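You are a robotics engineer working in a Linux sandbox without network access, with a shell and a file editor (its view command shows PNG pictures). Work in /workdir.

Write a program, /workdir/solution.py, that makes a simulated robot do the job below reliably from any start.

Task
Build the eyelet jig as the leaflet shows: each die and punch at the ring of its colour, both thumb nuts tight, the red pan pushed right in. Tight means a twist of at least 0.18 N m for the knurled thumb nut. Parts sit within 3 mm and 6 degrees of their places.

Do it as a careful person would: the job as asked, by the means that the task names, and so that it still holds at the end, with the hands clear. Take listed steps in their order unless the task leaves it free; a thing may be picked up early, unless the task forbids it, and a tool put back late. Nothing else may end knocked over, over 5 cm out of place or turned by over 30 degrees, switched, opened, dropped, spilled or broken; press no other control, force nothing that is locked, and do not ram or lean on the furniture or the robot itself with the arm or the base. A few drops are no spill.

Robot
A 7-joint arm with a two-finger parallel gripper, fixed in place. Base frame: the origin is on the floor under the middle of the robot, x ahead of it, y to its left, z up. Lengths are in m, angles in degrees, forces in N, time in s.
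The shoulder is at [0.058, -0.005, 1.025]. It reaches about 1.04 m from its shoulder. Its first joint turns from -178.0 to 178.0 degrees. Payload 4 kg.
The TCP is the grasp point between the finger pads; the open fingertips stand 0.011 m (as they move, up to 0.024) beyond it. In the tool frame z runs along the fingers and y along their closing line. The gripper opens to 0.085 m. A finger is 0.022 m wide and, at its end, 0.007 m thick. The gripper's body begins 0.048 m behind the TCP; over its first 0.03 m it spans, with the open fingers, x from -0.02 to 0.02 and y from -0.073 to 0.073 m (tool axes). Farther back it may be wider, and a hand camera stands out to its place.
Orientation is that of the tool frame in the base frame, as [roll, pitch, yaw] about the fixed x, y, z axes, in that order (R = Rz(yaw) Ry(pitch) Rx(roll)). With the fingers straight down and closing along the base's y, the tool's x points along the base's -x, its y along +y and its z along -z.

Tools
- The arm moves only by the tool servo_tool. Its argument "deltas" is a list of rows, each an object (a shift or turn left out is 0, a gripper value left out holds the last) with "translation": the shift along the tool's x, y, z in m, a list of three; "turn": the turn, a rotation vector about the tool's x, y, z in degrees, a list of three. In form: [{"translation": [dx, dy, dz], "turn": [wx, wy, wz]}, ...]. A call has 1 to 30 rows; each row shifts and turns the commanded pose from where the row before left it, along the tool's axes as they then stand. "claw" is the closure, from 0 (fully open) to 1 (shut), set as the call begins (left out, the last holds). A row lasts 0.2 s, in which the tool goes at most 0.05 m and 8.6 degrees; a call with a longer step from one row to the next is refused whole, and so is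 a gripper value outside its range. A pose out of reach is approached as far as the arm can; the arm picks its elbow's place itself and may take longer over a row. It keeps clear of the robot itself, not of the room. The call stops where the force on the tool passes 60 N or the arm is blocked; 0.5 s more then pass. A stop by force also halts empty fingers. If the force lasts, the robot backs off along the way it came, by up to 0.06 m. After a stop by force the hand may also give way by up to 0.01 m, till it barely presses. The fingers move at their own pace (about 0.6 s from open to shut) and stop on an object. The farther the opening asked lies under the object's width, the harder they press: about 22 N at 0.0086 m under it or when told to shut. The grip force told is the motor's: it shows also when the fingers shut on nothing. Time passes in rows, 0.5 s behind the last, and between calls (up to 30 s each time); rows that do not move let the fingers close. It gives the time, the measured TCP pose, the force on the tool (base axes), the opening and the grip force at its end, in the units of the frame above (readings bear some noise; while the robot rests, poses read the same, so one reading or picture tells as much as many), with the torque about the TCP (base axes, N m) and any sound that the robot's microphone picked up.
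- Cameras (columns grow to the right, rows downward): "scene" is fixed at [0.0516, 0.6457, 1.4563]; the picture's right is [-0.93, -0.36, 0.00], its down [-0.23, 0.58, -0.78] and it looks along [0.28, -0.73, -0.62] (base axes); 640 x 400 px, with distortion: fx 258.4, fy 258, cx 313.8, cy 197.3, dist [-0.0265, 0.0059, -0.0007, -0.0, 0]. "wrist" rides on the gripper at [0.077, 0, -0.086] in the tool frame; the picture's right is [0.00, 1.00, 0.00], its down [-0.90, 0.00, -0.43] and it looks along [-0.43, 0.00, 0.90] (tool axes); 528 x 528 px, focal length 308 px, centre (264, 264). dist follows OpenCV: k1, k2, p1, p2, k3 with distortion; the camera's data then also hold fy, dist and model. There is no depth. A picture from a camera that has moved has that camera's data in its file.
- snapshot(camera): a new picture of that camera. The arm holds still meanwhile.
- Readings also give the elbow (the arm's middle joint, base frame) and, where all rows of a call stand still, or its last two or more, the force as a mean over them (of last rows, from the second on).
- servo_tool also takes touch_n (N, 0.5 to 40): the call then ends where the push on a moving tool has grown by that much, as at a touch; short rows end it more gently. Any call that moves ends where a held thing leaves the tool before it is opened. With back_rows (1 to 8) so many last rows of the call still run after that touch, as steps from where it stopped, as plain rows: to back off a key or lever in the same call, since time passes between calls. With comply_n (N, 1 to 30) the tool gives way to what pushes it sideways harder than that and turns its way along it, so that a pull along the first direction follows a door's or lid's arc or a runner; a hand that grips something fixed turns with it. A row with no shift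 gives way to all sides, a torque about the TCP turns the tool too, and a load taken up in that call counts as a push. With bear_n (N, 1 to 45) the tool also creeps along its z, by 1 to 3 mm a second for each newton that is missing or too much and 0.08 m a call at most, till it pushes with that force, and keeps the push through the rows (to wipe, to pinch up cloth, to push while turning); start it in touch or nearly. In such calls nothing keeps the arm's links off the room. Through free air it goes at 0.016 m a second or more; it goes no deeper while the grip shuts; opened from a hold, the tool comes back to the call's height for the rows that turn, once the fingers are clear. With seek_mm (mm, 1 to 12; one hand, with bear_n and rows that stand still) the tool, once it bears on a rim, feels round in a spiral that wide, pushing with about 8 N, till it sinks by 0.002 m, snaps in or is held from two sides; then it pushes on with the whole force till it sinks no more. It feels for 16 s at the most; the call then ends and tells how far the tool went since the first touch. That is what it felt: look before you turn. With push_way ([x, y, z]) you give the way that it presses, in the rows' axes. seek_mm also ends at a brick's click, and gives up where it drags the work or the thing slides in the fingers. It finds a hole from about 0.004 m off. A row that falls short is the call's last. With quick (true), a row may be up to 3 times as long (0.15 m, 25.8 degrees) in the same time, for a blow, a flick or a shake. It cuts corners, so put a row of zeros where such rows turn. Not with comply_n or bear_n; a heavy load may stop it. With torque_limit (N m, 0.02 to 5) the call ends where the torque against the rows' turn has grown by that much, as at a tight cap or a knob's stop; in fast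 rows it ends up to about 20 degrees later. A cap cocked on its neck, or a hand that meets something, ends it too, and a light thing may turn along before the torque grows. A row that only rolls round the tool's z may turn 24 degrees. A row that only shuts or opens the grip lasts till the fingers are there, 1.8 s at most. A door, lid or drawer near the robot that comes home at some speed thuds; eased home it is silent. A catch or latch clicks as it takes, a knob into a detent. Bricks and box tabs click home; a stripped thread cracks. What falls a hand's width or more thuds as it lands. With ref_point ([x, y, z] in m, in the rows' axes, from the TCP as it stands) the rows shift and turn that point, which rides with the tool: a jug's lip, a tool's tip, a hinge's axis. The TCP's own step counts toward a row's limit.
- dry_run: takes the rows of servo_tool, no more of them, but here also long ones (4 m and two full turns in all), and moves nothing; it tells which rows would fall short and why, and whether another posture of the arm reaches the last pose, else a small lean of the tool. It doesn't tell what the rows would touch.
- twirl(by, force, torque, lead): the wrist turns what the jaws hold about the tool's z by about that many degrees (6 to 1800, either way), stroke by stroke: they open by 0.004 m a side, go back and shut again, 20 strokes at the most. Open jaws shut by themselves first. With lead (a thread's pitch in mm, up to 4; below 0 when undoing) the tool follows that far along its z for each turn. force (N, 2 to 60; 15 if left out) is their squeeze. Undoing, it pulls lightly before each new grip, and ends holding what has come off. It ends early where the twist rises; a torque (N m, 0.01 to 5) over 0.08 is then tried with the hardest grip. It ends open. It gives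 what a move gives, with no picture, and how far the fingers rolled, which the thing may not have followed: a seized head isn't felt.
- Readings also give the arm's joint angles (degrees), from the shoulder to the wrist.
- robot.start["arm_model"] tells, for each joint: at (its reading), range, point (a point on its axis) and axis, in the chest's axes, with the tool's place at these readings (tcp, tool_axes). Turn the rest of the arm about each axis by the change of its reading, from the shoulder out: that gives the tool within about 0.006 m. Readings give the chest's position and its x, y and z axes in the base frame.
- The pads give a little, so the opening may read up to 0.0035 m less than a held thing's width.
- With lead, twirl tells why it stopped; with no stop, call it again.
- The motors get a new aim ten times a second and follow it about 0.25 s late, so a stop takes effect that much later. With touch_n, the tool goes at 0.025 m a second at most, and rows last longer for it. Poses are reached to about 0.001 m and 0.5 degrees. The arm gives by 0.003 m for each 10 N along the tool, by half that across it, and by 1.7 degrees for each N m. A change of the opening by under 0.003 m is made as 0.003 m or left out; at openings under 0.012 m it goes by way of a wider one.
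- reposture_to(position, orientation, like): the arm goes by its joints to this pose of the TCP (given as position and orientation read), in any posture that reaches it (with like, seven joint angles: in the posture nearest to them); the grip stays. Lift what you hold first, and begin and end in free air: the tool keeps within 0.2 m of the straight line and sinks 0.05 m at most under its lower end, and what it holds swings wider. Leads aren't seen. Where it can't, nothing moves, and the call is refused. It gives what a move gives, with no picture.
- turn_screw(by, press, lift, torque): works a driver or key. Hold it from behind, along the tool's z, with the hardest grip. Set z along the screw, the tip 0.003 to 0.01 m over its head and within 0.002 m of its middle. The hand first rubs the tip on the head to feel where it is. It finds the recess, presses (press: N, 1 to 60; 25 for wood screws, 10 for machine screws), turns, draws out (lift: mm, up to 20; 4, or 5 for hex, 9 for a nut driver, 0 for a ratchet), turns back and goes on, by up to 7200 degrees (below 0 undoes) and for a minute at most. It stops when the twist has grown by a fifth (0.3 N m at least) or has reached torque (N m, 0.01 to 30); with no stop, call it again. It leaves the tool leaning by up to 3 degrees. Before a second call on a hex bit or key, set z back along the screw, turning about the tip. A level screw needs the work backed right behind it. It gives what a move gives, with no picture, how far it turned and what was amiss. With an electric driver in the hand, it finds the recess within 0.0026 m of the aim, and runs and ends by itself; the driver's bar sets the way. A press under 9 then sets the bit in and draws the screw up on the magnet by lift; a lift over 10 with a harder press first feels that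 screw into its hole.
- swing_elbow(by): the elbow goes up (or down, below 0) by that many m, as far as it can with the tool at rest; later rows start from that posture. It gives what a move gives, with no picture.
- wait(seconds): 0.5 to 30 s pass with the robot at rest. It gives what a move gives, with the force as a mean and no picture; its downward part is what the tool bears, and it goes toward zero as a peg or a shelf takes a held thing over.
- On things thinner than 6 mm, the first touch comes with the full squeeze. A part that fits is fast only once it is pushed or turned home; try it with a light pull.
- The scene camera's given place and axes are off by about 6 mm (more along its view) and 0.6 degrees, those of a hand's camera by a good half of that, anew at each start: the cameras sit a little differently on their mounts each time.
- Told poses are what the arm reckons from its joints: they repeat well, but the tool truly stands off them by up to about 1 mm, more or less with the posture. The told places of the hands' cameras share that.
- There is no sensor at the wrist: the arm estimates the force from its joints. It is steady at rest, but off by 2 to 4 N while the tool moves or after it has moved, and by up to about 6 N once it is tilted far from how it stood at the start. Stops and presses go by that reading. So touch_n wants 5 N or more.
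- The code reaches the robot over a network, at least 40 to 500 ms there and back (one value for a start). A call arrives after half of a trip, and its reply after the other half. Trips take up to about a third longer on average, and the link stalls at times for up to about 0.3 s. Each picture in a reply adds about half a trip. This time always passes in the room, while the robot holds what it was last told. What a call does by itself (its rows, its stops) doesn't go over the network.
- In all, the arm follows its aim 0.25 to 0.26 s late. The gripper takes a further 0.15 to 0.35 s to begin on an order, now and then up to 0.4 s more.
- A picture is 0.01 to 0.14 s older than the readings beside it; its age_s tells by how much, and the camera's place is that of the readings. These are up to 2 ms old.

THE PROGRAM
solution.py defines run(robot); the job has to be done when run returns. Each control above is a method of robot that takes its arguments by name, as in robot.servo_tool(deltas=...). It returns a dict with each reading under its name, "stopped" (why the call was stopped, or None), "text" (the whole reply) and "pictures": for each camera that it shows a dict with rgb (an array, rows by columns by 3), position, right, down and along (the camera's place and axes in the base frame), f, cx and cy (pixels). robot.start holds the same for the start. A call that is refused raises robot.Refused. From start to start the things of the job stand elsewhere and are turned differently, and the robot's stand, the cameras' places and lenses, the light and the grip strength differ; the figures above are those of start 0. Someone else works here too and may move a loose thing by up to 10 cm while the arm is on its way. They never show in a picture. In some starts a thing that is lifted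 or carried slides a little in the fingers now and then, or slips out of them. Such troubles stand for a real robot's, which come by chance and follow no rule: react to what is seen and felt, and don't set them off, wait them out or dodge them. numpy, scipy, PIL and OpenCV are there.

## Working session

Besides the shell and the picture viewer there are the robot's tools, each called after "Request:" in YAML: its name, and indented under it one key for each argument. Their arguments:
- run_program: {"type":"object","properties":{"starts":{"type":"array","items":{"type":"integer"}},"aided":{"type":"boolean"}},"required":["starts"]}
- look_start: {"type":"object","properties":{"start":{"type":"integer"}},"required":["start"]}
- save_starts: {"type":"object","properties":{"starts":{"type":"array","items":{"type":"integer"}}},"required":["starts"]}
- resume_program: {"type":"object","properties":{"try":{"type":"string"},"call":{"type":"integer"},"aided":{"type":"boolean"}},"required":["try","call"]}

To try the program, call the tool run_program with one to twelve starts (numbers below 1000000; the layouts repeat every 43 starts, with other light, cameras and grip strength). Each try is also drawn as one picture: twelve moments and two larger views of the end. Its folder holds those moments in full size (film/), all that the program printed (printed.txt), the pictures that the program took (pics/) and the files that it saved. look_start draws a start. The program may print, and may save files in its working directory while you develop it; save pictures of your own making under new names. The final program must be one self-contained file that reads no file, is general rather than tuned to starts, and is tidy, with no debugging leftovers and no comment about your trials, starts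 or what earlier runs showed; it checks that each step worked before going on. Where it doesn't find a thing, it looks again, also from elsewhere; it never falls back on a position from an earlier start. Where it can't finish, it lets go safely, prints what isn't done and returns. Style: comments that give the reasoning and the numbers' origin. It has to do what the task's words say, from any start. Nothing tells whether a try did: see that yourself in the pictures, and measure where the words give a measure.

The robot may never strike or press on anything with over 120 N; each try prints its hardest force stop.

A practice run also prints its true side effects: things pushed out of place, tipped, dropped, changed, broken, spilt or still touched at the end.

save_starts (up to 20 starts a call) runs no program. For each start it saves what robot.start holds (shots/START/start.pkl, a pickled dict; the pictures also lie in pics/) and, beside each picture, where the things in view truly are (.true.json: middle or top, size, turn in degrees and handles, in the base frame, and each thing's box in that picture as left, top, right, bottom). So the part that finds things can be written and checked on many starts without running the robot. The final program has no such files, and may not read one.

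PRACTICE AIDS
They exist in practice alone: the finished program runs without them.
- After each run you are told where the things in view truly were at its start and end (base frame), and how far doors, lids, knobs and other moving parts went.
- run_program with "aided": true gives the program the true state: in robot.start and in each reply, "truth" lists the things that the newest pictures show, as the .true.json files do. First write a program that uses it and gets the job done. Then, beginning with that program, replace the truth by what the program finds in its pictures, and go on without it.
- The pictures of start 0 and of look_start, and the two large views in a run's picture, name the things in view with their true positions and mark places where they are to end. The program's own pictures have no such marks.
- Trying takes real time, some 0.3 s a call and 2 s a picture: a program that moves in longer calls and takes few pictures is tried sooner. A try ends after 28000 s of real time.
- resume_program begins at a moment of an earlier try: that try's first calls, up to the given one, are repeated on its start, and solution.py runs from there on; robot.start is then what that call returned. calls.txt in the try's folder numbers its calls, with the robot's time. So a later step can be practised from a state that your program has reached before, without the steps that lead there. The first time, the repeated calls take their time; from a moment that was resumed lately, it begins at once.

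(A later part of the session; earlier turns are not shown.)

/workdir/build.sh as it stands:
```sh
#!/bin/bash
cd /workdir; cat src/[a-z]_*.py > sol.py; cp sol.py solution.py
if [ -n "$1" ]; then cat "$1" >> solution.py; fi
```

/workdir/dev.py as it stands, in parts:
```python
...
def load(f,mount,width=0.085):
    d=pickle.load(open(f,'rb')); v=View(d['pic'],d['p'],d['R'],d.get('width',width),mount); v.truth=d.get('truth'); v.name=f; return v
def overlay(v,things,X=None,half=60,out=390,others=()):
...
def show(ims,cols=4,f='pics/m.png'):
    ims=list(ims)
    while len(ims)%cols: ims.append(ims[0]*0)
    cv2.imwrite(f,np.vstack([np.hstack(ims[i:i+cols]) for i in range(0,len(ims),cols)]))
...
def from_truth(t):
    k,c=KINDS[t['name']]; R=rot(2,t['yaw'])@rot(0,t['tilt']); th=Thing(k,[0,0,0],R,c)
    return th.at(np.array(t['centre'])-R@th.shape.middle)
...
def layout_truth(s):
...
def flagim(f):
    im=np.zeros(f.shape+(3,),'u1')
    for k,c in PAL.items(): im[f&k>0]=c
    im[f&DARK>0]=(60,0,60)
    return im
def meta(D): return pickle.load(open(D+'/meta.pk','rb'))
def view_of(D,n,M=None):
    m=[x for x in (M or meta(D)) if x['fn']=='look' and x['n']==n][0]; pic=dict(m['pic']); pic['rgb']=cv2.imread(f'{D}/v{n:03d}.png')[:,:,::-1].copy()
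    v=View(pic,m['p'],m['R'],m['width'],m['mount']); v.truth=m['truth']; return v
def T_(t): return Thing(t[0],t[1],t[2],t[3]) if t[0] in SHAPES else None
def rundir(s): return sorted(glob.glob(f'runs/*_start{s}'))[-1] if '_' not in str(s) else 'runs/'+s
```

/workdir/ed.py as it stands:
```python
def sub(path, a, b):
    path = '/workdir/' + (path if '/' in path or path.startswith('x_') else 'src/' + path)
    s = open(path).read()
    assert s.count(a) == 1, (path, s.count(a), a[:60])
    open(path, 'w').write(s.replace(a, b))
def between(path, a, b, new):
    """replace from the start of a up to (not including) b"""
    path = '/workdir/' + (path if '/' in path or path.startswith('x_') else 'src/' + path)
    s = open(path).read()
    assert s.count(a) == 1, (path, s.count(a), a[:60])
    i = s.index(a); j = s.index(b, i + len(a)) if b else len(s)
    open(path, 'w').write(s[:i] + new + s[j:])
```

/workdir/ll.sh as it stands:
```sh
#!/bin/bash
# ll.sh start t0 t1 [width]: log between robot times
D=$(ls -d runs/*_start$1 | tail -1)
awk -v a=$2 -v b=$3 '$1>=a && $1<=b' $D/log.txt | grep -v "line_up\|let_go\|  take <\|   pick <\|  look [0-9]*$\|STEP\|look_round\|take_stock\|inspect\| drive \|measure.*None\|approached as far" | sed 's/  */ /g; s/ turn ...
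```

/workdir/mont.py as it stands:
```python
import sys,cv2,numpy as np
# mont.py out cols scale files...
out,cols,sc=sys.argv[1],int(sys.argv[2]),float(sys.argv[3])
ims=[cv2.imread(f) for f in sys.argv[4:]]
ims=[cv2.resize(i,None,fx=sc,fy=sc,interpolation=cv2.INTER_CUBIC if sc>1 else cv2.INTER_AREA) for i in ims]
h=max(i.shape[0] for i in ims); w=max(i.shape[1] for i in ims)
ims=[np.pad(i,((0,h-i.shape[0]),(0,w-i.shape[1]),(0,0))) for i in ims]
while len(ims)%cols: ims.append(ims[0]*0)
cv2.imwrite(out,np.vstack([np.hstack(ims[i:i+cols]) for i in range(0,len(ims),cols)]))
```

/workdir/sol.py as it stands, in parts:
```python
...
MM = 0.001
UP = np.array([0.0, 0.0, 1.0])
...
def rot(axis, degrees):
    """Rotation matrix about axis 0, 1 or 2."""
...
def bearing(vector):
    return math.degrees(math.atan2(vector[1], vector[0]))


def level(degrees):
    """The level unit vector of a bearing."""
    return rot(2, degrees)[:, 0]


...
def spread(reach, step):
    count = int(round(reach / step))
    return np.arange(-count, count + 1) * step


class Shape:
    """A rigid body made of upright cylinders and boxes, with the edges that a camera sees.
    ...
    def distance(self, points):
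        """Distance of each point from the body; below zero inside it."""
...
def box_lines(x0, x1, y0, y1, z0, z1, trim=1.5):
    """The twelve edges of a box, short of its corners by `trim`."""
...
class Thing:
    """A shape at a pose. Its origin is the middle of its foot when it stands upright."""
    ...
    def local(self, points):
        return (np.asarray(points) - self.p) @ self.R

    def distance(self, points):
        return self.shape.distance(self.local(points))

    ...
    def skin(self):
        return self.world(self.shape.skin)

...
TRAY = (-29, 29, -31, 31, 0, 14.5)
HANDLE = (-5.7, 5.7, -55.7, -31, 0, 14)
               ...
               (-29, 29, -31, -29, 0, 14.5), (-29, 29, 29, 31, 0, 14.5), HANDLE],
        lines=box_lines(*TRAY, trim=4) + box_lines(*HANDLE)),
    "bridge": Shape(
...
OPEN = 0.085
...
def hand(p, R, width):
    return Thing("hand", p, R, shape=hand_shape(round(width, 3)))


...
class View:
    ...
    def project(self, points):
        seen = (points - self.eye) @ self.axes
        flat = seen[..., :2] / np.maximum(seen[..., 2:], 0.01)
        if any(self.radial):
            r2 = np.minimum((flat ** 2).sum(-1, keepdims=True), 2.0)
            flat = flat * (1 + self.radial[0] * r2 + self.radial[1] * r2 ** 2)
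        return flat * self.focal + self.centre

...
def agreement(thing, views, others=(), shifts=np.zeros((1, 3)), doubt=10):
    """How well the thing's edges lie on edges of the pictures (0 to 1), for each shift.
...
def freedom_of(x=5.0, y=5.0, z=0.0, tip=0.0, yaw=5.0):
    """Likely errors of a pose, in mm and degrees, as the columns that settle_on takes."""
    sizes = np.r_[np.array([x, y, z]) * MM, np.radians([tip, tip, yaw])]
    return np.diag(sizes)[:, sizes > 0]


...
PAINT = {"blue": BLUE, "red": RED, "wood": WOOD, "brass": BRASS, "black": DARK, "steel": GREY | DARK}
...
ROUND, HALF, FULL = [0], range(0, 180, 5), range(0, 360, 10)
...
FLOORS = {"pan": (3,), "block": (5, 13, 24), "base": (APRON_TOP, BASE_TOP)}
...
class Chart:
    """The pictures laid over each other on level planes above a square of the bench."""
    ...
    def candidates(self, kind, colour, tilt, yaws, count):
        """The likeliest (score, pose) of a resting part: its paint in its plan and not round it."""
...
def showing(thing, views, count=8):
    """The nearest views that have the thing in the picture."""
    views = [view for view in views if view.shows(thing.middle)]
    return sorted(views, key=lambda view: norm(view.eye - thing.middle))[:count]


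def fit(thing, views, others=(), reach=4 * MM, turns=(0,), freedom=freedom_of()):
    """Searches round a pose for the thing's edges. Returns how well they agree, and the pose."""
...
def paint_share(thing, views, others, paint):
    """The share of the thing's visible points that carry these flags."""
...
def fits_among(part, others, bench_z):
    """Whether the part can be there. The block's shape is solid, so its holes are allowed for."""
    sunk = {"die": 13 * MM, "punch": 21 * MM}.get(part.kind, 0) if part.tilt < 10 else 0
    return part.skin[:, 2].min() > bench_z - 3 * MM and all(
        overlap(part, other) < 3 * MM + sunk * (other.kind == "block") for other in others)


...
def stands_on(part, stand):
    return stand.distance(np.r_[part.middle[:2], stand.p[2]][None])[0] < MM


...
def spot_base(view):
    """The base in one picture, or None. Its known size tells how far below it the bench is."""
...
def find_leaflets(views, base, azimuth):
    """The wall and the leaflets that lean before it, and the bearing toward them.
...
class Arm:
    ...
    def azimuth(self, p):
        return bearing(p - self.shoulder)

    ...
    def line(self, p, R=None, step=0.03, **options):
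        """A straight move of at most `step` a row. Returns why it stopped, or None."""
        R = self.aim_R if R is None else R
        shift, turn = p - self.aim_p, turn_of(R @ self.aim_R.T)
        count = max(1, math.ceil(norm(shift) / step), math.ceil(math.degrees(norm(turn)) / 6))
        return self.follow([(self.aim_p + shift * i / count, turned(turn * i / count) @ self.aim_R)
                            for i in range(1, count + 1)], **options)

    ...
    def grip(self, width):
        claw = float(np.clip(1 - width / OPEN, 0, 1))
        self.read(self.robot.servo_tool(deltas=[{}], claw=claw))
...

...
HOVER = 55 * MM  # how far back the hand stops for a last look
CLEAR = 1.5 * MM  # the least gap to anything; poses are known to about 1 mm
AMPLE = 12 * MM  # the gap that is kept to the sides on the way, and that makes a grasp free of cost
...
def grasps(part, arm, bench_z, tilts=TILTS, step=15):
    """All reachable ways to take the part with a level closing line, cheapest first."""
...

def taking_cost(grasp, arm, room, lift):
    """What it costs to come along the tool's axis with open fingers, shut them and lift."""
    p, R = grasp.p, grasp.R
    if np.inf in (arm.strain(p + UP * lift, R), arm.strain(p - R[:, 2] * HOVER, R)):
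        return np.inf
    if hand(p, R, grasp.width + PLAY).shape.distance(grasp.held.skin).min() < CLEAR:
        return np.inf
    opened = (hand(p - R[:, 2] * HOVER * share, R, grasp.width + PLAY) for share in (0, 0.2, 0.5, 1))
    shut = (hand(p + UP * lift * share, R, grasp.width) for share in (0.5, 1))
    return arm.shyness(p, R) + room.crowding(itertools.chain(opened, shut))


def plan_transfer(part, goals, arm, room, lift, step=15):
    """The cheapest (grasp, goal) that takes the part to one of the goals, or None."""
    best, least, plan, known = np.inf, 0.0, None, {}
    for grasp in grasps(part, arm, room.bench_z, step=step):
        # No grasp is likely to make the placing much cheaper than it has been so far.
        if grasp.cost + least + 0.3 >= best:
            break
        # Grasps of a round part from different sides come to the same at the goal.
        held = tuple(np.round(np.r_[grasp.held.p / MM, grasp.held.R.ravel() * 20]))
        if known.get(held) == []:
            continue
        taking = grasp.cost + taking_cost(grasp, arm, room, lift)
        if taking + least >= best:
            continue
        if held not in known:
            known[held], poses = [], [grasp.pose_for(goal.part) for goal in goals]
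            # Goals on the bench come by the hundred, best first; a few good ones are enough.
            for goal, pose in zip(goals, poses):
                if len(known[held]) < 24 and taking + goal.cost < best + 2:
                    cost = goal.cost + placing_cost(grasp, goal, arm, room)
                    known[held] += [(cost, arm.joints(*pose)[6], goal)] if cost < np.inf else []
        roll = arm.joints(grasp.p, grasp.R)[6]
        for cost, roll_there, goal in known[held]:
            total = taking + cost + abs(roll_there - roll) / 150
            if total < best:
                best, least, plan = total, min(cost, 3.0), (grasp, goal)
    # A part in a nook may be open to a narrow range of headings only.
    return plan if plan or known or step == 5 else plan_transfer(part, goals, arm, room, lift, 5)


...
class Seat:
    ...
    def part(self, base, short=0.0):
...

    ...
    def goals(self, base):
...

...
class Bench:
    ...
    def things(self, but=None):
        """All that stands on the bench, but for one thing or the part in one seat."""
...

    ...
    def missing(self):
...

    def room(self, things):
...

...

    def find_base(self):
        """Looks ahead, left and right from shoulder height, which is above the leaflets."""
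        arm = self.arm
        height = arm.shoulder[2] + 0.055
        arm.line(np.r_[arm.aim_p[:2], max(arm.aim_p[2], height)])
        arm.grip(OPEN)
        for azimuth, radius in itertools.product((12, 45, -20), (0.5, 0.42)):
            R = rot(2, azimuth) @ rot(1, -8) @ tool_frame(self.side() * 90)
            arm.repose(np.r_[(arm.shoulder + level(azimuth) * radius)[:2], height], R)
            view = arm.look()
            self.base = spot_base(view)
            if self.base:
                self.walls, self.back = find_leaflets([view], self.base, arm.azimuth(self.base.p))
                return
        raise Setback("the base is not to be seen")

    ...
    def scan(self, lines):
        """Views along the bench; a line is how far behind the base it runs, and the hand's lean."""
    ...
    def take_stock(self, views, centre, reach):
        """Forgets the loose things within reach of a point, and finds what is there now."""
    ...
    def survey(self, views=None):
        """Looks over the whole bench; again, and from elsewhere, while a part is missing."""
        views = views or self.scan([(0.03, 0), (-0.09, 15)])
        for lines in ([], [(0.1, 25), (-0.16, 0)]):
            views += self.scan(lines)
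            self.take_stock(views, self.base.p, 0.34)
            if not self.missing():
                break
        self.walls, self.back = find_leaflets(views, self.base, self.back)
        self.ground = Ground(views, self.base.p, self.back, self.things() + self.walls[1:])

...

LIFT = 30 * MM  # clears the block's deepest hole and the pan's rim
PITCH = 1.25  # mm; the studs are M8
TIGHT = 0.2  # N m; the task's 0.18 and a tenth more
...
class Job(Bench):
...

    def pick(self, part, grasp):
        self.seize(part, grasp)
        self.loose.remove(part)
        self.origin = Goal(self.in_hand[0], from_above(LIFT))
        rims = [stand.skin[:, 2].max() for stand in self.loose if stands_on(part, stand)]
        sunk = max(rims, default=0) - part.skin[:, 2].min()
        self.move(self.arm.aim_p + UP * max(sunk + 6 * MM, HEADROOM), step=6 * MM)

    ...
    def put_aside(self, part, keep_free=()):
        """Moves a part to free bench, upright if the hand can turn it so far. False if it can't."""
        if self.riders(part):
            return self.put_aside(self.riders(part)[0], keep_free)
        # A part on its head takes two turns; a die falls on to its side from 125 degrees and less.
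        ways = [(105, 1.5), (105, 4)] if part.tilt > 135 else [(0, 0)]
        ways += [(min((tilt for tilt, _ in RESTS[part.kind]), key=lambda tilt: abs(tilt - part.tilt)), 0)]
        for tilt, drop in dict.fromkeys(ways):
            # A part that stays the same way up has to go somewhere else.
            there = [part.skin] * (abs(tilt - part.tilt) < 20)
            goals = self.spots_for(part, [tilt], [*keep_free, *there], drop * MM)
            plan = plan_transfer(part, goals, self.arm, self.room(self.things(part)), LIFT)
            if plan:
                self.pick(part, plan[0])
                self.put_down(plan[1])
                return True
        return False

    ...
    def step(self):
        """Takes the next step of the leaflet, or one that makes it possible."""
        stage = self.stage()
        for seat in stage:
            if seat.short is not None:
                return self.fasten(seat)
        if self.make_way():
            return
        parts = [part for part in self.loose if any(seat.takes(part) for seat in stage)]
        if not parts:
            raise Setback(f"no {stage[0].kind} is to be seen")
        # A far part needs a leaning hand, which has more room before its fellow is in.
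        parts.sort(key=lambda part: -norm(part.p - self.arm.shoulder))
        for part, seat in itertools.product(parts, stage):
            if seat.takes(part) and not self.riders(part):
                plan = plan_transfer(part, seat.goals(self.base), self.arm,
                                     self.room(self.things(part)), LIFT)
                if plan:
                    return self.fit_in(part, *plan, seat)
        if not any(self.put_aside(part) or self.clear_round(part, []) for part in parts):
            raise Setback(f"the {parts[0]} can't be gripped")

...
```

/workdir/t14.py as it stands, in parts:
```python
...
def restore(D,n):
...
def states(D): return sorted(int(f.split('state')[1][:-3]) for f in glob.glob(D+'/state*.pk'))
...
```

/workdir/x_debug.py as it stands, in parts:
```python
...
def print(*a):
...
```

```bash
cd /workdir; ./ll.sh 81 60 330 330 | sed 's/<base.*<pan/<pan/' | cut -c1-210; python3 mont.py pics/m.png 3 0.7 runs/022_start79/v00[1-6].png
```

```text
 72.9 fit_mount . .
 72.9 -> <base [622.7 200.5 740.] y-90 t0> [2.1 1.3 0.1] [-0.1 0.2 0.2]
 72.9 survey .
 72.9 fit base 0.74 d[0. -0. 0.]
 72.9 -> <pan [511.5 313.4 740.] y-81 t0> <black punch [689.9 244. 740.] y1 t0> <brass punch [700. 334.5 740.] y1 t0> <nut [621. 35.5 740.] y-0 t0> <spacer [693. 80.8 740.] y0 t0> <spacer [695. 151.9 740.] y-0 
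 72.9 -> [brass die -19]
 72.9 put_aside <bridge [509.7 113.5 740.] y92 t0> .
 112.3 fit bridge 0.94 d[-0.5 -0.3 0.]
 123.2 -> w28.1 f23.0 held[0.5 0. 27.2]
 123.2 fit bridge 0.90 d[-0.2 0.1 0.]
 124.9 put_down Goal<bridge [650.2 -47.5 740.] y0 t0>
 129.9 fit_held bridge 0.89 d[0.7 -0.8 -0.3]
 137.0 ! [650.6 -48.3 767.] F [-0.5, -1.4, 1.5] ['TOUCH
 140.9 fit bridge 0.93 d[-0.2 0.1 0.] turn[0. -0. 0.3]
 140.9 put_aside <pan [511.5 313.4 740.] y-81 t0>
 140.9 put_aside <brass die [525.9 333.8 743.] y0 t0> .
 149.8 fit brass die 0.74 d[-0.5 -0.3 -0.]
 156.6 ! [525.5 334.8 777.6] F [2.5, -0.6, 0.0] ['TOUCH
 156.6 PRINT Setback: TOUCH
 156.6 recover
 183.1 fit base 0.70 d[-0.3 -0.2 -0.] turn[0. -0. 0.]
 183.1 -> <base [622.9 200.2 740.] y-90 t0> <block [621.6 375.4 740.] y-0 t0> <black punch [689.9 244. 740.] y1 t0> <brass punch [700. 334.5 740.] y1 t0> <nut [621. 35.5 740.] y-0 t0> <spacer [693. 80.8 740.] y
 183.1 put_aside <pan [512.6 312.4 740.] y-82 t0>
 183.1 put_aside <brass die [527.2 333.6 743.] y0 t0> .
 192.3 fit brass die 0.74 d[-0.4 -0.2 -0.]
 198.4 ! [527.8 333.1 778.2] F [0.5, 0.2, -0.3] ['TOUCH
 198.4 PRINT Setback: TOUCH
 198.4 recover
 223.1 fit base 0.74 d[-0.1 0.1 -0.] turn[-0. -0. -0.1]
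 223.1 -> <base [622.8 200.3 740.] y-90 t0> <block [621.6 375.4 740.] y-0 t0> <black punch [689.9 244. 740.] y1 t0> <brass punch [700. 334.5 740.] y1 t0> <nut [621. 35.5 740.] y-0 t0> <spacer [693. 80.8 740.] y
 223.1 put_aside <pan [513.2 312.5 740.] y-81 t0>
 223.1 put_aside <brass die [527.5 333.6 743.] y0 t0> .
 235.9 fit brass die 0.77 d[-0.6 -0.3 0.]
 247.0 -> w21.3 f23.2 held[-4. 0. 25.9]
 247.0 fit brass die 0.66 d[-0.1 -0.9 -0.]
 248.7 put_down Goal<brass die [519.2 408.7 740.] y15 t0>
 251.5 fit_held brass die 0.64 d[0.3 0.4 -0.1]
 256.6 ! [520.4 405.2 768.8] F [0.9, -2.0, 0.3] ['TOUCH
 261.1 fit brass die 0.76 d[-1.6 0.9 -0.]
 261.1 fit_in <pan [513.2 312.5 740.] y-81 t0> G(h9 t0 held[49. 0. 26.]) Goal<pan [617.6 200.3 746.2] y-90 t0> [red pan 0]
 268.3 fit pan 0.08 d[3.7 -4.9 -0.] turn[-0. -0. -4.7]
 268.3 PRINT Setback: the pan is not where it was
 268.3 recover
 292.9 fit base 0.73 d[-0.4 -0. 0.1] turn[0. -0. 0.]
 292.9 -> <base [623.2 200.2 740.] y-90 t0> <block [621.6 375.4 740.] y-0 t0> <black punch [689.9 244. 740.] y1 t0> <brass punch [700. 334.5 740.] y1 t0> <nut [621. 35.5 740.] y-0 t0> <spacer [693. 80.8 740.] y
 292.9 survey
 325.0 fit base 0.75 d[-0.6 0. -0.]
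 325.0 -> <pan [505.9 385.1 740.] y-76 t0> <nut [621.1 35.3 740.] y-0 t0> <black punch [690. 244.1 740.] y1 t0> <nut [509.7 -12.1 740.] y-0 t0> <brass punch [699.9 334.4 740.] y1 t0> <spacer [693.1 80.8 740.] y
 325.0 -> [brass die -19]
 325.0 put_aside <pan [505.9 385.1 740.] y-76 t0>
 325.0 put_aside <brass die [519. 408.1 743.] y0 t0> .
```

View /workdir/pics/m.png

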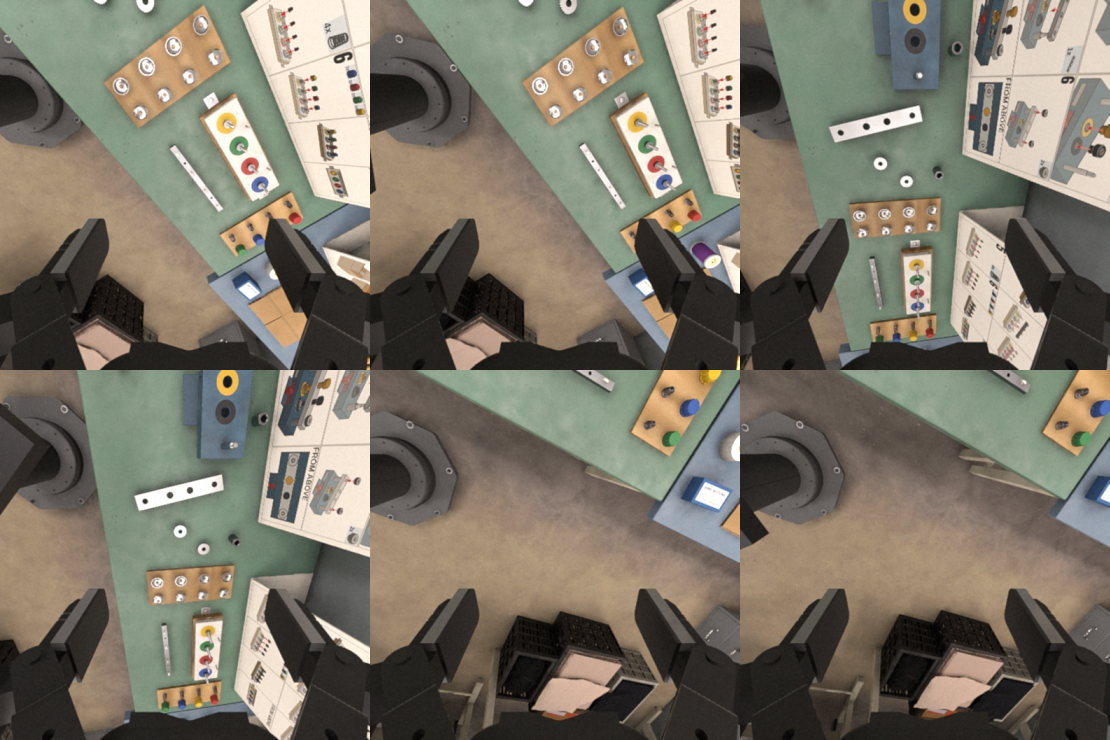

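```bash
cd /workdir; awk '$1>140 && $1<270' runs/022_start81/log.txt | grep "look [0-9]\|pick\|PRINT" | cut -c1-130 | sed 's/  */ /g'; python3 - <<'EOF'
from dev import *
for s in range(43):
    st=pickle.load(open(f'shots/{s}/start.pkl','rb')); b=[t for t in layout_truth(s) if t['name']=='eyelet jig base']
    print(s, round(bearing(np.array(st['position'])-[.058,0,0])), round(bearing(np.array(b[0]['centre'])-[.058,0,0])) if b else None, end=' | ')
EOF
```

```text
 140.9 look 19
 140.9 pick <brass die [525.9 333.8 743. ] y0 t0> G(h0 t0 held[ 0. 0. 25.7])
 149.8 look 20
 156.6 PRINT Setback: stopped in row 10: the force on the tool changed by as much as was asked
 167.2 look 21
 171.7 look 22
 176.5 look 23
 183.1 look 24
 183.1 pick <brass die [527.2 333.6 743. ] y0 t0> G(h180 t0 held[ 0. 0. 29.7])
 192.3 look 25
 198.4 PRINT Setback: stopped in row 10: the force on the tool changed by as much as was asked
 205.6 look 26
 210.1 look 27
 216.2 look 28
 223.1 look 29
 223.1 pick <brass die [527.5 333.6 743. ] y0 t0> G(h-75 t0 held[-4. 0. 25.7])
 235.9 look 30
 247.0 look 31
 251.5 look 32
 261.1 look 33
 261.1 pick <pan [513.2 312.5 740. ] y-81 t0> G(h9 t0 held[49. 0. 26.])
 268.3 look 34
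 268.3 PRINT Setback: the pan is not where it was
0 19 15 | 1 -4 22 | 2 35 7 | 3 0 9 | 4 -9 13 | 5 16 0 | 6 -5 6 | 7 37 10 | 8 45 10 | 9 10 4 | 10 -35 13 | 11 2 0 | 12 56 9 | 13 2 22 | 14 35 5 | 15 50 22 | 16 42 14 | 17 7 5 | 18 16 14 | 19 -2 22 | 20 -32 13 | 21 -2 7 | 22 22 11 | 23 4 17 | 24 -12 13 | 25 38 4 | 26 -20 0 | 27 -13 17 | 28 -9 9 | 29 17 15 | 30 -4 13 | 31 -12 17 | 32 23 4 | 33 10 9 | 34 12 0 | 35 52 4 | 36 107 60 | 37 25 6 | 38 57 20 | 39 -12 9 | 40 -15 11 | 41 -27 4 | 42 67 18 | 
```

```bash
cd /workdir; python3 - <<'EOF'
from dev import *
D=rundir('81'); M=meta(D); ims=[]
pan=Thing('pan',[.5132,.3125,.740],rot(2,-81),'red')
pan0=Thing('pan',[.5115,.3134,.740],rot(2,-81),'red')
for n,P in ((20,pan0),(25,pan),(30,pan),(31,pan),(32,None),(33,None)):
    v=view_of(D,n,M); F=[T_(x['after']) for x in M if x['fn']!='look' and x['n']==n]
    ims.append(overlay(v,F+([P] if P else []),F[0].middle,110,450))
show(ims,3)
print([ (t['name'],t['centre'],t['yaw'],t['tilt'],t['size']) for t in v.truth if t['name'] in('slug pan','brass die')])
EOF
```

```text
[('slug pan', [0.491, 0.382, 0.747], -76.0, 0, [0.058, 0.087, 0.015]), ('brass die', [0.518, 0.408, 0.754], -177.0, 0, [0.022, 0.021, 0.021])]
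```

View /workdir/pics/m.png

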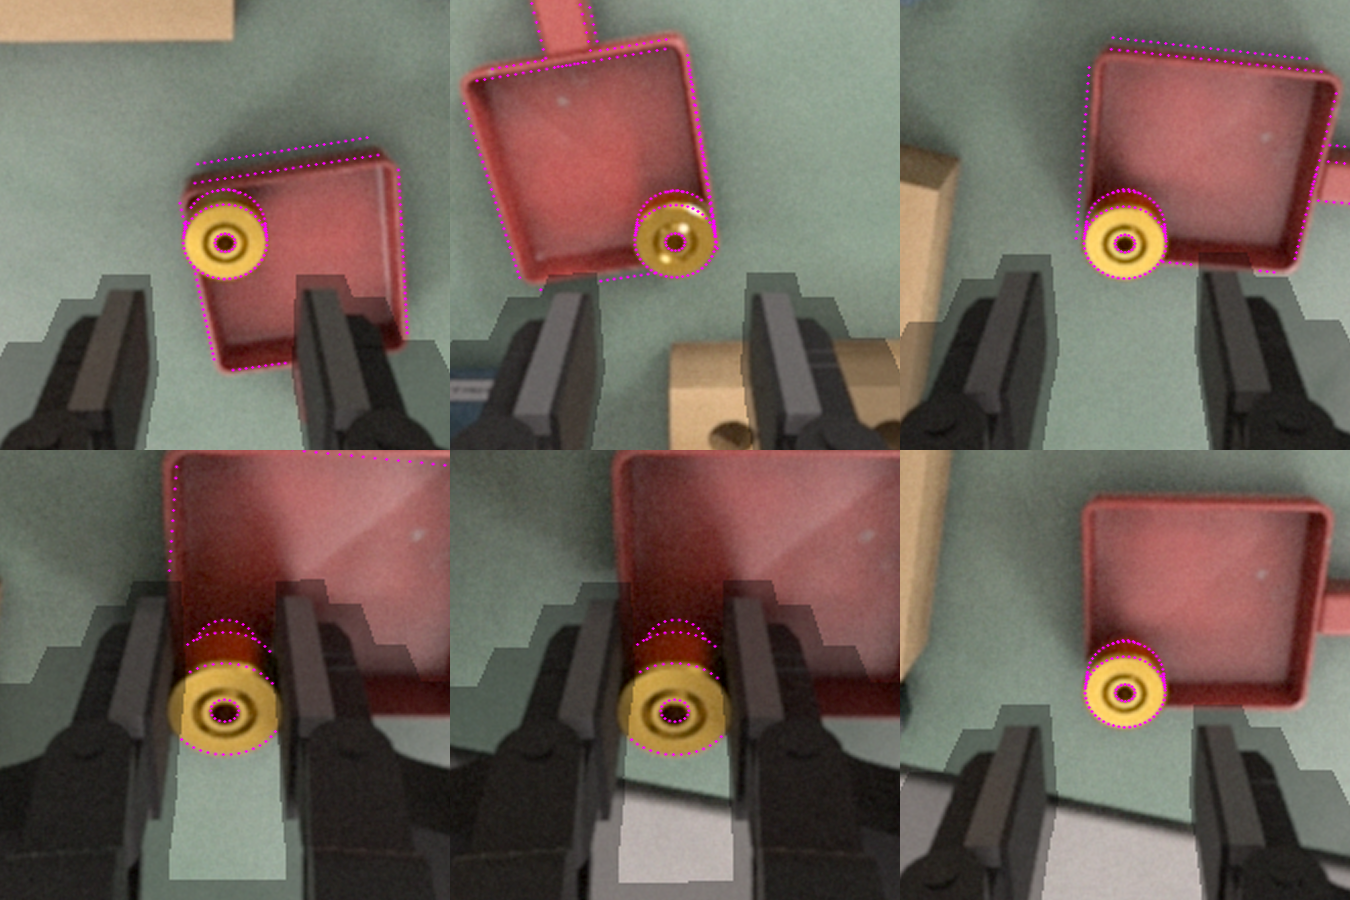

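```bash
cd /workdir; grep -n "missing" runs/022_start62/log.txt | sed 's/<base.*missing/missing/' | cut -c1-120; grep -o "<spacer[^>]*>" runs/022_start62/log.txt | head -8; for s in 49 60 83 61; do echo == $s; D=runs/022_start$s; grep -B5 "PRINT Setback" $D/log.txt | grep "\-> w\|PRINT\|\!" | cut -c1-100| sed 's/  */ /g';  grep -A30 "PRINT Setback" $D/log.txt | grep "pick <\|survey$" | cut -c1-110| sed 's/  */ /g'; done; cat t8.py | head -30
```

```text
14:  84.9      -> missing [('spacer', 'steel')]
18: 147.6      -> missing [('spacer', 'steel')]
133: 422.9        -> missing [('spacer', 'steel')]
148: 463.5          -> missing []
<spacer [478.3 173.  739.6] y0 t0>
<spacer [478.2 173.1 739.6] y0 t0>
<spacer [478.2 173.1 739.6] y0 t0>
<spacer [478.2 173.1 739.6] y0 t0>
<spacer [478.2 173.  739.6] y0 t0>
<spacer [468.4 288.5 739.6] y15 t0>
<spacer [468.4 288.5 739.6] y15 t0>
<spacer [468.  288.9 739.6] y15 t0>
== 49
 272.5 PRINT Setback: the black die slipped out
 399.8 -> w18.5 f34.9 held[-0.1 0. 29.1]
 403.7 ! [533.8 -54.1 835.1] F [0.1, 0.2, 0.7] ['stopped in row 10: the held thing left the t
 403.7 PRINT Setback: stopped in row 10: the held thing left the tool
 294.4 pick <black die [436.9 202.1 745.8] y34 t67> G(h-55 t0 held[-21.6 0. 25. ])
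 425.2 pick <spacer [519.2 -63.8 739.9] y-0 t0> G(h90 t0 held[ 0. 0. 28.8])
== 60
 141.6 -> w12.0 f36.0 held[49.1 -0. 25.6]
 147.1 ! [499.1 49.5 815. ] F [-0.1, 1.1, -0.1] ['stopped in row 17: the held thing left the
 147.1 PRINT Setback: stopped in row 17: the held thing left the tool
 794.7 -> w24.9 f37.2 held[ 0.2 0. 25.5]
 799.0 ! [579.4 -98.6 779.6] F [-0.7, 0.0, 0.6] ['stopped in row 10: the held thing left the 
 799.0 PRINT Setback: stopped in row 10: the held thing left the tool
 170.8 pick <pan [543.6 55.8 739.5] y-95 t0> G(h-5 t0 held[49. -0. 26.])
 826.2 pick <nut [ 564.4 -133.5 739.5] y0 t0> G(h90 t0 held[ 0. 0. 26.1])
== 83
 120.5 ! [537.5 280.9 775.9] F [-1.3, 0.1, -0.1] ['stopped in row 16: the held thing left t
 120.5 PRINT Setback: stopped in row 16: the held thing left the tool
 196.7 PRINT Setback: the fingers missed the black die
 142.4 pick <pan [555.8 295.1 739.3] y-137 t0> G(h-47 t0 held[49. 0. 26.])
 217.6 pick <black die [539.5 331.9 739.3] y0 t0> G(h-90 t0 held[ 0. 0. 36.7])
== 61
 237.1 -> w18.2 f41.6 held[-3.3 0. 38.1]
 240.9 ! [706.8 139. 831.8] F [1.2, -0.5, 0.3] ['stopped in row 9: the held thing left the t
 240.9 PRINT Setback: stopped in row 9: the held thing left the tool
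 266.6 pick <spacer [731.9 111.7 739.9] y-0 t0> G(h165 t0 held[ 0. 0. 37.8])
from dev import *
import time,sys
KIT=[('pan','red'),('block','wood'),('bridge','steel'),('die','brass'),('die','black'),('punch','brass'),('punch','black'),('spacer','steel'),('nut','steel'),('spacer','steel'),('nut','steel')]
for D in dataset()[int(sys.argv[1]):int(sys.argv[2])]:
    V,th,z,T=scene(D); b=[t for t in th if t.kind=='base'][0]; t0=time.time()
    b=refine(b,showing(b,V)); L,back=find_leaflets(V,b,bearing(b.p-[.058,0,0]))
    F=find_parts(V,b.p,.38,KIT,[b]+L); line=D[9:]+f' {len(F)} back {back:.1f}'
    lt=[t for t in T if t['name']=='eyelet jig leaflet']
    if lt:
        lt=lt[0]; l=min(L[1:],key=lambda l:norm(l.middle-lt['centre'])); n=level(lt['yaw']+90); c=np.array(lt['centre'])-n*.0825
        e=l.world([[0,l.shape.boxes[0,1,0],0],[0,l.shape.boxes[0,1,1],0]]); line+=f' leaf {((e-c)@rot(2,lt["yaw"]+90))[:,:2].ravel()*1000-[0,-210,0,210]}'
    for c in F:
        near=min(th,key=lambda t:norm(t.middle-c.middle)); d=c.middle-near.middle
        ok=str(near)==str(c) and norm(d)<.004 and abs(near.tilt-c.tilt)<10
        a=agreement(c,showing(c,V),F+[b]+L)[0]
        line+=f" {c.kind[:3]}{a*100:.0f}"+('' if ok else f' !!{near} {d*1000} {c.tilt:.0f} {near.tilt:.0f}!!')
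    G=Ground(V,b.p,back,[b]+F+L[1:]); print(line,round(time.time()-t0))
    im=np.zeros(G.room.shape+(3,),'u1')+90; im[G.inland>0]=(70,130,70); im[G.room<0]=(0,0,160); C=G.chart.cells
    for t in [b]+F+L: 
        for h in (.005,.02): im[t.distance(C.reshape(-1,3)+UP*h).reshape(C.shape[:2])<0]=255 if t in L else (255,200,0)
    pickle.dump(dict(im=im[::-1,::-1][100:400,15:-15].copy(),things=[b]+F,L=L,back=back),open(D+'/found.pk','wb'))grep: warning: stray \ before !
grep: warning: stray \ before !
grep: warning: stray \ before !
grep: warning: stray \ before !
```

```bash
cd /workdir; cat > t16.py <<'EOF'
from t14 import *
D=rundir('62'); M=meta(D); j=restore(D,states(D)[0]); mount=j.arm.mount
V=[view_of(D,n,M) for n in range(1,26)]
for v in V: v.mount=mount
sp=Thing('spacer',[.6725,-.0615,j.base.p[2]],None,'steel')
views=showing(sp,V); K=j.things()+j.walls[1:]
s,f=fit(sp,views,K); print(s,f.p,len(views),paint_share(f,views,K,PAINT['steel']), fits_among(f,K,j.base.p[2]))
for v in views: print(round(agreement(f,[v],K)[0],2), round(paint_share(f,[v],K,PAINT['steel']),2), end=' | ')
ch=Chart(V,j.base.p,.43,j.walls[1:])
for sc,c in ch.candidates('spacer','steel',0,ROUND,30): print(round(sc,2),(c.p[:2]*1000).round(),end=' ')
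ims=[overlay(v,[f],f.middle,40,220,K) for v in views[:6]]
for v in views[:6]:
    c=v.project(f.middle).astype(int); im=np.pad(flagim(v.flags),((40,40),(40,40),(0,0)))[c[1]:c[1]+80,c[0]:c[0]+80]; ims.append(cv2.resize(im,(220,220),interpolation=0))
show(ims,len(ims)//2)
EOF
OMP_NUM_THREADS=1 python3 t16.py
```

```text
0.7597532479175397 [ 0.67 -0.06  0.74] 8 0.9625 True
0.7 0.93 | 0.78 0.82 | 0.63 0.92 | 0.68 0.98 | 0.73 0.98 | 0.78 0.98 | 0.67 0.98 | 0.68 0.98 | 0.66 [478. 442.] 0.63 [ 448. -180.] 0.63 [506.  84.] 0.63 [ 552. -180.] 0.62 [ 500. -180.] 0.62 [ 604. -180.] 0.58 [636.  78.] 0.54 [674. -62.] 0.53 [478. 172.] 0.49 [640. 360.] 0.48 [438.  96.] 0.47 [450.  92.] 0.45 [388. -42.] 0.45 [424. 584.] 0.44 [ 556. -136.] 0.42 [400. -48.] 0.4 [ 448. -136.] 0.4 [ 770. -148.] 0.39 [ 504. -138.] 0.39 [ 614. -136.] 0.37 [942.  54.] 0.36 [ 868. -216.] 0.35 [788. -10.] 0.34 [ 562. -218.] 0.34 [916. 408.] 0.32 [ 186. -126.] 0.31 [830. 418.] 0.3 [682. -72.] 0.3 [664. -54.] 0.3 [214. 190.] 
```

View /workdir/pics/m.png

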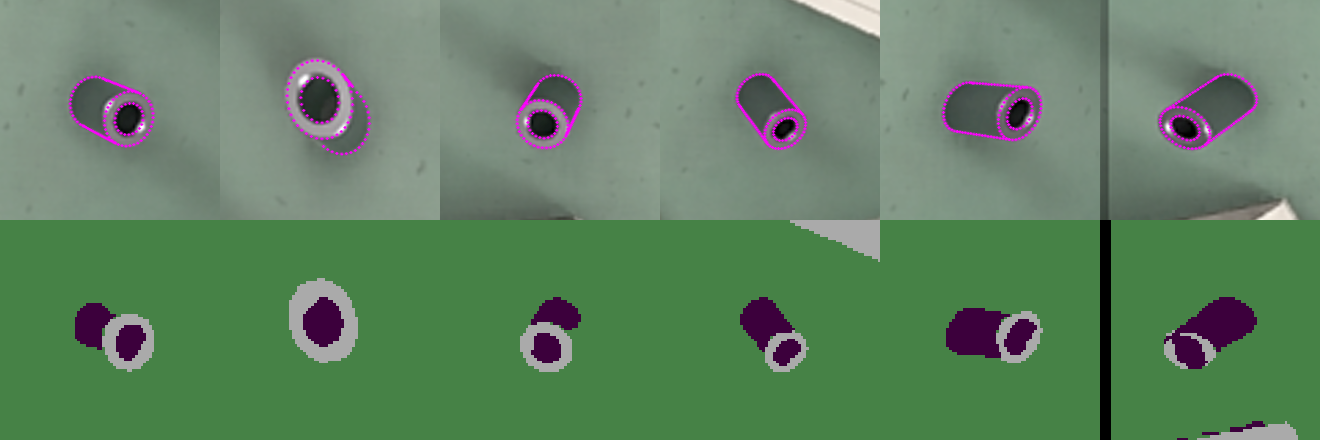

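```bash
cd /workdir; cat > t16.py <<'EOF'
from t14 import *
D=rundir('62'); M=meta(D); j=restore(D,states(D)[0])
v=view_of(D,1,M); b=spot_base(v); W,back=find_leaflets([v],b,j.arm.azimuth(b.p)); print(back,j.back)
sp=Thing('spacer',[.6725,-.0615,j.base.p[2]],None,'steel')
for w in W+j.walls: print(w.kind,(w.p*1000).round(),(w.shape.boxes[0,1]*1000).round(), w.distance(sp.skin).min().round(3))
show([overlay(v,[b],None,60,528)],1)
EOF
OMP_NUM_THREADS=1 python3 t16.py
```

```text
0.37328688664526055 -0.12671311335473945
wall [675. 197. 737.] [-800.  800.] 0.17
leaflet [672. 197. 737.] [-770. -350.] 0.083
leaflet [672. 197. 737.] [-287.  200.] -0.005
wall [676. 200. 740.] [-800.  800.] 0.169
leaflet [673. 200. 740.] [-767. -347.] 0.076
leaflet [673. 200. 740.] [-214.  214.] 0.038
leaflet [643. 200. 740.] [380. 800.] 0.632
```

```bash
cd /workdir; python3 - <<'EOF'
from ed import *
sub('g_bench.py','''            views += self.scan(lines)
            self.take_stock(views, self.base.p, 0.34)
            if not self.missing():
                break
        self.walls, self.back = find_leaflets(views, self.base, self.back)
''','''            views += self.scan(lines)
            self.walls, self.back = find_leaflets(views, self.base, self.back)
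            self.take_stock(views, self.base.p, 0.34)
            if not self.missing():
                break
''')
between('g_bench.py','    def find_base(self):','            R = rot(2, azimuth) @ rot(1, -8)','''    def find_base(self):
        """Looks ahead, left and right from shoulder height, which is above the leaflets.
        Views 30 degrees apart overlap by the base's length; each new search starts elsewhere."""
        arm = self.arm
        height = arm.shoulder[2] + 0.055
        arm.line(np.r_[arm.aim_p[:2], max(arm.aim_p[2], height)])
        arm.grip(OPEN)
        for azimuth in np.array([12, 42, 72, 102, 57, 27, -3, -33, -63]) + 11 * (len(arm.mishaps) % 3):
''')
sub('g_bench.py','level(azimuth) * radius)[:2], height]','level(azimuth) * 0.5)[:2], height]')
sub('f_plan.py','''    shut = (hand(p + UP * lift * share, R, grasp.width) for share in (0.5, 1))''','''    shut = (hand(p + UP * lift * share, R, grasp.width) for share in (0, 0.5, 1))''')
sub('f_plan.py','''def plan_transfer(part, goals, arm, room, lift, step=15):
    """The cheapest (grasp, goal) that takes the part to one of the goals, or None."""''','''def plan_transfer(part, goals, arm, room, floor, step=15):
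    """The cheapest (grasp, goal) that takes the part to one of the goals, or None.
    The fingertips stay above the height `floor`."""''')
sub('f_plan.py','grasps(part, arm, room.bench_z, step=step)','grasps(part, arm, floor, step=step)')
sub('f_plan.py','taking_cost(grasp, arm, room, lift)\n        if taking','taking_cost(grasp, arm, room, LIFT)\n        if taking')
sub('f_plan.py','plan_transfer(part, goals, arm, room, lift, 5)','plan_transfer(part, goals, arm, room, floor, 5)')
sub('f_plan.py','''CLEAR = 1.5''','''LIFT = 30 * MM  # clears the block's deepest hole and the pan's rim
CLEAR = 1.5''')
sub('h_job.py','''LIFT = 30 * MM  # clears the block's deepest hole and the pan's rim
''','')
sub('h_job.py','''    def pick(self, part, grasp):
''','''    def rim_round(self, part):
        """The top of the pan or block in which a part stands, else the bench's height."""
        return max([stand.skin[:, 2].max() for stand in self.loose if stand.kind in FLOORS
                    and stand is not part and stands_on(part, stand)], default=self.base.p[2])

    def plan(self, part, goals):
        """A transfer that keeps the fingers above the rim round the part, or else any."""
        for floor in dict.fromkeys([self.rim_round(part), self.base.p[2]]):
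            plan = plan_transfer(part, goals, self.arm, self.room(self.things(part)), floor)
            if plan:
                return plan
        return None

    def pick(self, part, grasp):
''')
sub('h_job.py','''        rims = [stand.skin[:, 2].max() for stand in self.loose if stands_on(part, stand)]
        sunk = max(rims, default=0) - part.skin[:, 2].min()
''','''        sunk = self.rim_round(part) - part.skin[:, 2].min()
''')
sub('h_job.py','plan = plan_transfer(part, goals, self.arm, self.room(self.things(part)), LIFT)','plan = self.plan(part, goals)')
sub('h_job.py','''                plan = plan_transfer(part, seat.goals(self.base), self.arm,
                                     self.room(self.things(part)), LIFT)
''','''                plan = self.plan(part, seat.goals(self.base))
''')
EOF
./build.sh x_debug.py; cat > t17.py <<'EOF'
# pan accuracy in the surveys of logged runs
from t14 import *
import sol
def trial(D,shape):
    M=meta(D); j=restore(D,states(D)[0]); V=[]
    for n in range(1,16):
        v=view_of(D,n,M); v.mount=j.arm.mount; V.append(v)
    T={t['name']:t for v in V for t in v.truth or []}
    if 'slug pan' not in T: return
    out=[]
    b=from_truth(T['eyelet jig base']); t=from_truth(T['slug pan']); off=j.base.p-b.p
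    p0=[x for x in j.loose if x.kind=='pan'][0]; K=[x for x in j.things() if x is not p0]
    out.append(np.r_[t.local(p0.p-off)[:2]*1000])
    for sh in shape:
        res=[]
        for d in ((0,0),(2,2),(-2,-3)):
            p=Thing('pan',p0.p+np.r_[d,0]*MM,p0.R,'red',sh); s,f=fit(p,showing(p,V),K,7*MM,spread(6,2),freedom_of(z=0)); res.append(t.local(f.p-off)[:2]*1000)
        out.append(np.r_[np.mean(res,0),np.ptp(res,axis=0).max(),s])
    print(D[5:],*out,flush=True)
B=[(-29, 29, -31, 31, 0, 2), (-29, -27, -31, 31, 0, 14.5), (27, 29, -31, 31, 0, 14.5),(-29, 29, -31, -29, 0, 14.5), (-29, 29, 29, 31, 0, 14.5), HANDLE]
L=box_lines(*TRAY, trim=4) + box_lines(*HANDLE)
inner=[l for l in box_lines(-27,27,-29,29,2,14.5,trim=4) if l[0][2]==l[1][2]==14.5]
shapes=[Shape(boxes=B,lines=L),Shape(boxes=B,lines=L+inner)]
np.set_printoptions(precision=1)
for D in sorted(glob.glob('runs/02[12]_*'))[int(sys.argv[1])::2]:
    if states(D): trial(D,shapes)
EOF
export OMP_NUM_THREADS=1; python3 t17.py 0 > /tmp/a.txt 2>&1 & python3 t17.py 1; wait; cat /tmp/a.txt
```

```text
021_start47 [1.  0.2] [0.8 0.4 0.  0.9] [0.4 0.1 0.  0.8]
021_start59 [-0.7  0.3] [-0.6  0.3  0.   0.8] [-0.7  0.6  0.   0.8]
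021_start73 [ 1. -0.] [ 0.7 -0.2  0.2  0.8] [ 0.8 -0.1  0.2  0.8]
022_start56 [-0.  -0.3] [ 0.  -0.5  0.3  0.9] [-0.  -0.2  0.1  0.8]
022_start61 [0.8 1.4] [0.7 1.1 0.  0.9] [0.4 0.5 0.  0.8]
022_start73 [0.6 0.1] [0.6 0.1 0.3 0.8] [0.5 0.1 0.1 0.8]
022_start77 [1.2 1. ] [0.7 1.1 0.3 0.9] [0.7 1.3 0.  0.9]
022_start83 [-0.4  1.7] [-0.4  1.5  0.3  0.9] [-0.2  1.6  0.3  0.8]
021_start43 [-0.3  0.4] [-0.3  0.4  0.1  0.8] [0.1 0.5 0.2 0.8]
021_start50 [0.3 0.2] [0.4 0.2 0.  0.9] [ 0.8 -0.1  0.   0.9]
021_start69 [ 0.4 -0.6] [ 0.2 -0.2  0.   0.9] [0.3 0.2 0.  0.8]
022_start49 [ 0.6 -0.2] [ 0.7 -0.3  0.   0.8] [ 0.6 -0.2  0.   0.8]
022_start60 [-0.6 -0.1] [-0.5 -0.   0.1  0.9] [-0.6 -0.1  0.   0.8]
022_start62 [0.5 0.3] [0.1 0.1 0.  0.9] [0.2 0.1 0.  0.9]
022_start74 [0.  1.5] [0.  1.3 0.  0.9] [-0.   1.   0.   0.8]
022_start78 [ 0.3 -0. ] [0.6 0.  0.  0.9] [-0.  -0.   0.   0.8]
022_start81 [0.4 1.8] [0.5 1.6 0.6 0.8] [1.  0.2 0.2 0.8]
```

```bash
cd /workdir; python3 - <<'EOF'
from ed import *
sub('b_kit.py','''        lines=box_lines(*TRAY, trim=4) + box_lines(*HANDLE)),''','''        lines=(box_lines(*TRAY, trim=4) + box_lines(*HANDLE)
               + box_lines(-27, 27, -29, 29, 2, 14.5, trim=4)[1:8:2])),''')
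EOF
./build.sh x_debug.py; export OMP_NUM_THREADS=1; python3 -c "
from sol import *
print(box_lines(-27, 27, -29, 29, 2, 14.5, trim=4)[1:8:2])"; python3 t14.py 81 0 | head -5 & python3 t14.py 018_start71 0 | head -5; wait
```

```text
[((-23, -29, 14.5), (23, -29, 14.5)), ((-23, 29, 14.5), (23, 29, 14.5)), ((-27, -25, 14.5), (-27, 25, 14.5)), ((27, -25, 14.5), (27, 25, 14.5))]
  bridge         0 h77 t0 r0.47 s0.0 c0.0 gap25 -> h4 t0 r0.59 s0.0 gap14 ASIDE tilt0 c1.8 [n35 g41, n21 g15 hi0 max29] 1s
  brass die      0 h-126 t0 r0.58 s0.0 c5.0 gap3 -> h-132 t0 r0.62 s0.0 gap28 ASIDE tilt0 c0.5 [n23 g31, n10 g15 hi0 max32] 1s
  pan            0 h-28 t0 r0.51 s0.0 c0.0 gap58 -> h-22 t0 r0.55 s0.0 gap2 [n24 g44, n17 g5 hi5 max51] 0s
  black die      0 h-130 t0 r0.69 s0.0 c3.5 gap6 -> h-123 t0 r0.59 s0.0 gap3 [n22 g31, n29 g7 hi9 max51] 4s
  brass die      0 h-132 t0 r0.62 s0.0 c3.5 gap28 -> h-127 t0 r0.61 s0.0 gap3 [n17 g25, n23 g7 hi10 max51] 3s
  spacer         0 h-98 t0 r0.53 s0.0 c0.0 gap9 -> h-100 t0 r0.56 s0.0 gap38 ASIDE tilt0 c0.8 [n13 g33, n14 g15 hi0 max28] 1s
  brass die     89 h-138 t-30 r0.51 s0.1 c9.7 gap3 -> h-92 t59 r0.52 s0.0 gap44 ASIDE tilt0 c0.6 [n17 g42, n28 g15 hi0 max31] 5s
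  pan            0 h-1 t0 r0.47 s0.0 c0.0 gap65 -> h-10 t0 r0.57 s0.0 gap2 [n30 g44, n15 g5 hi4 max51] 0s
  black die      0 h-27 t0 r0.61 s0.0 c3.5 gap14 -> h-53 t0 r0.62 s0.0 gap3 [n15 g34, n23 g7 hi9 max56] 3s
  brass die      0 h-119 t0 r0.52 s0.0 c3.5 gap138 -> h-116 t0 r0.63 s0.0 gap3 [n15 g21, n22 g7 hi9 max51] 3s
```

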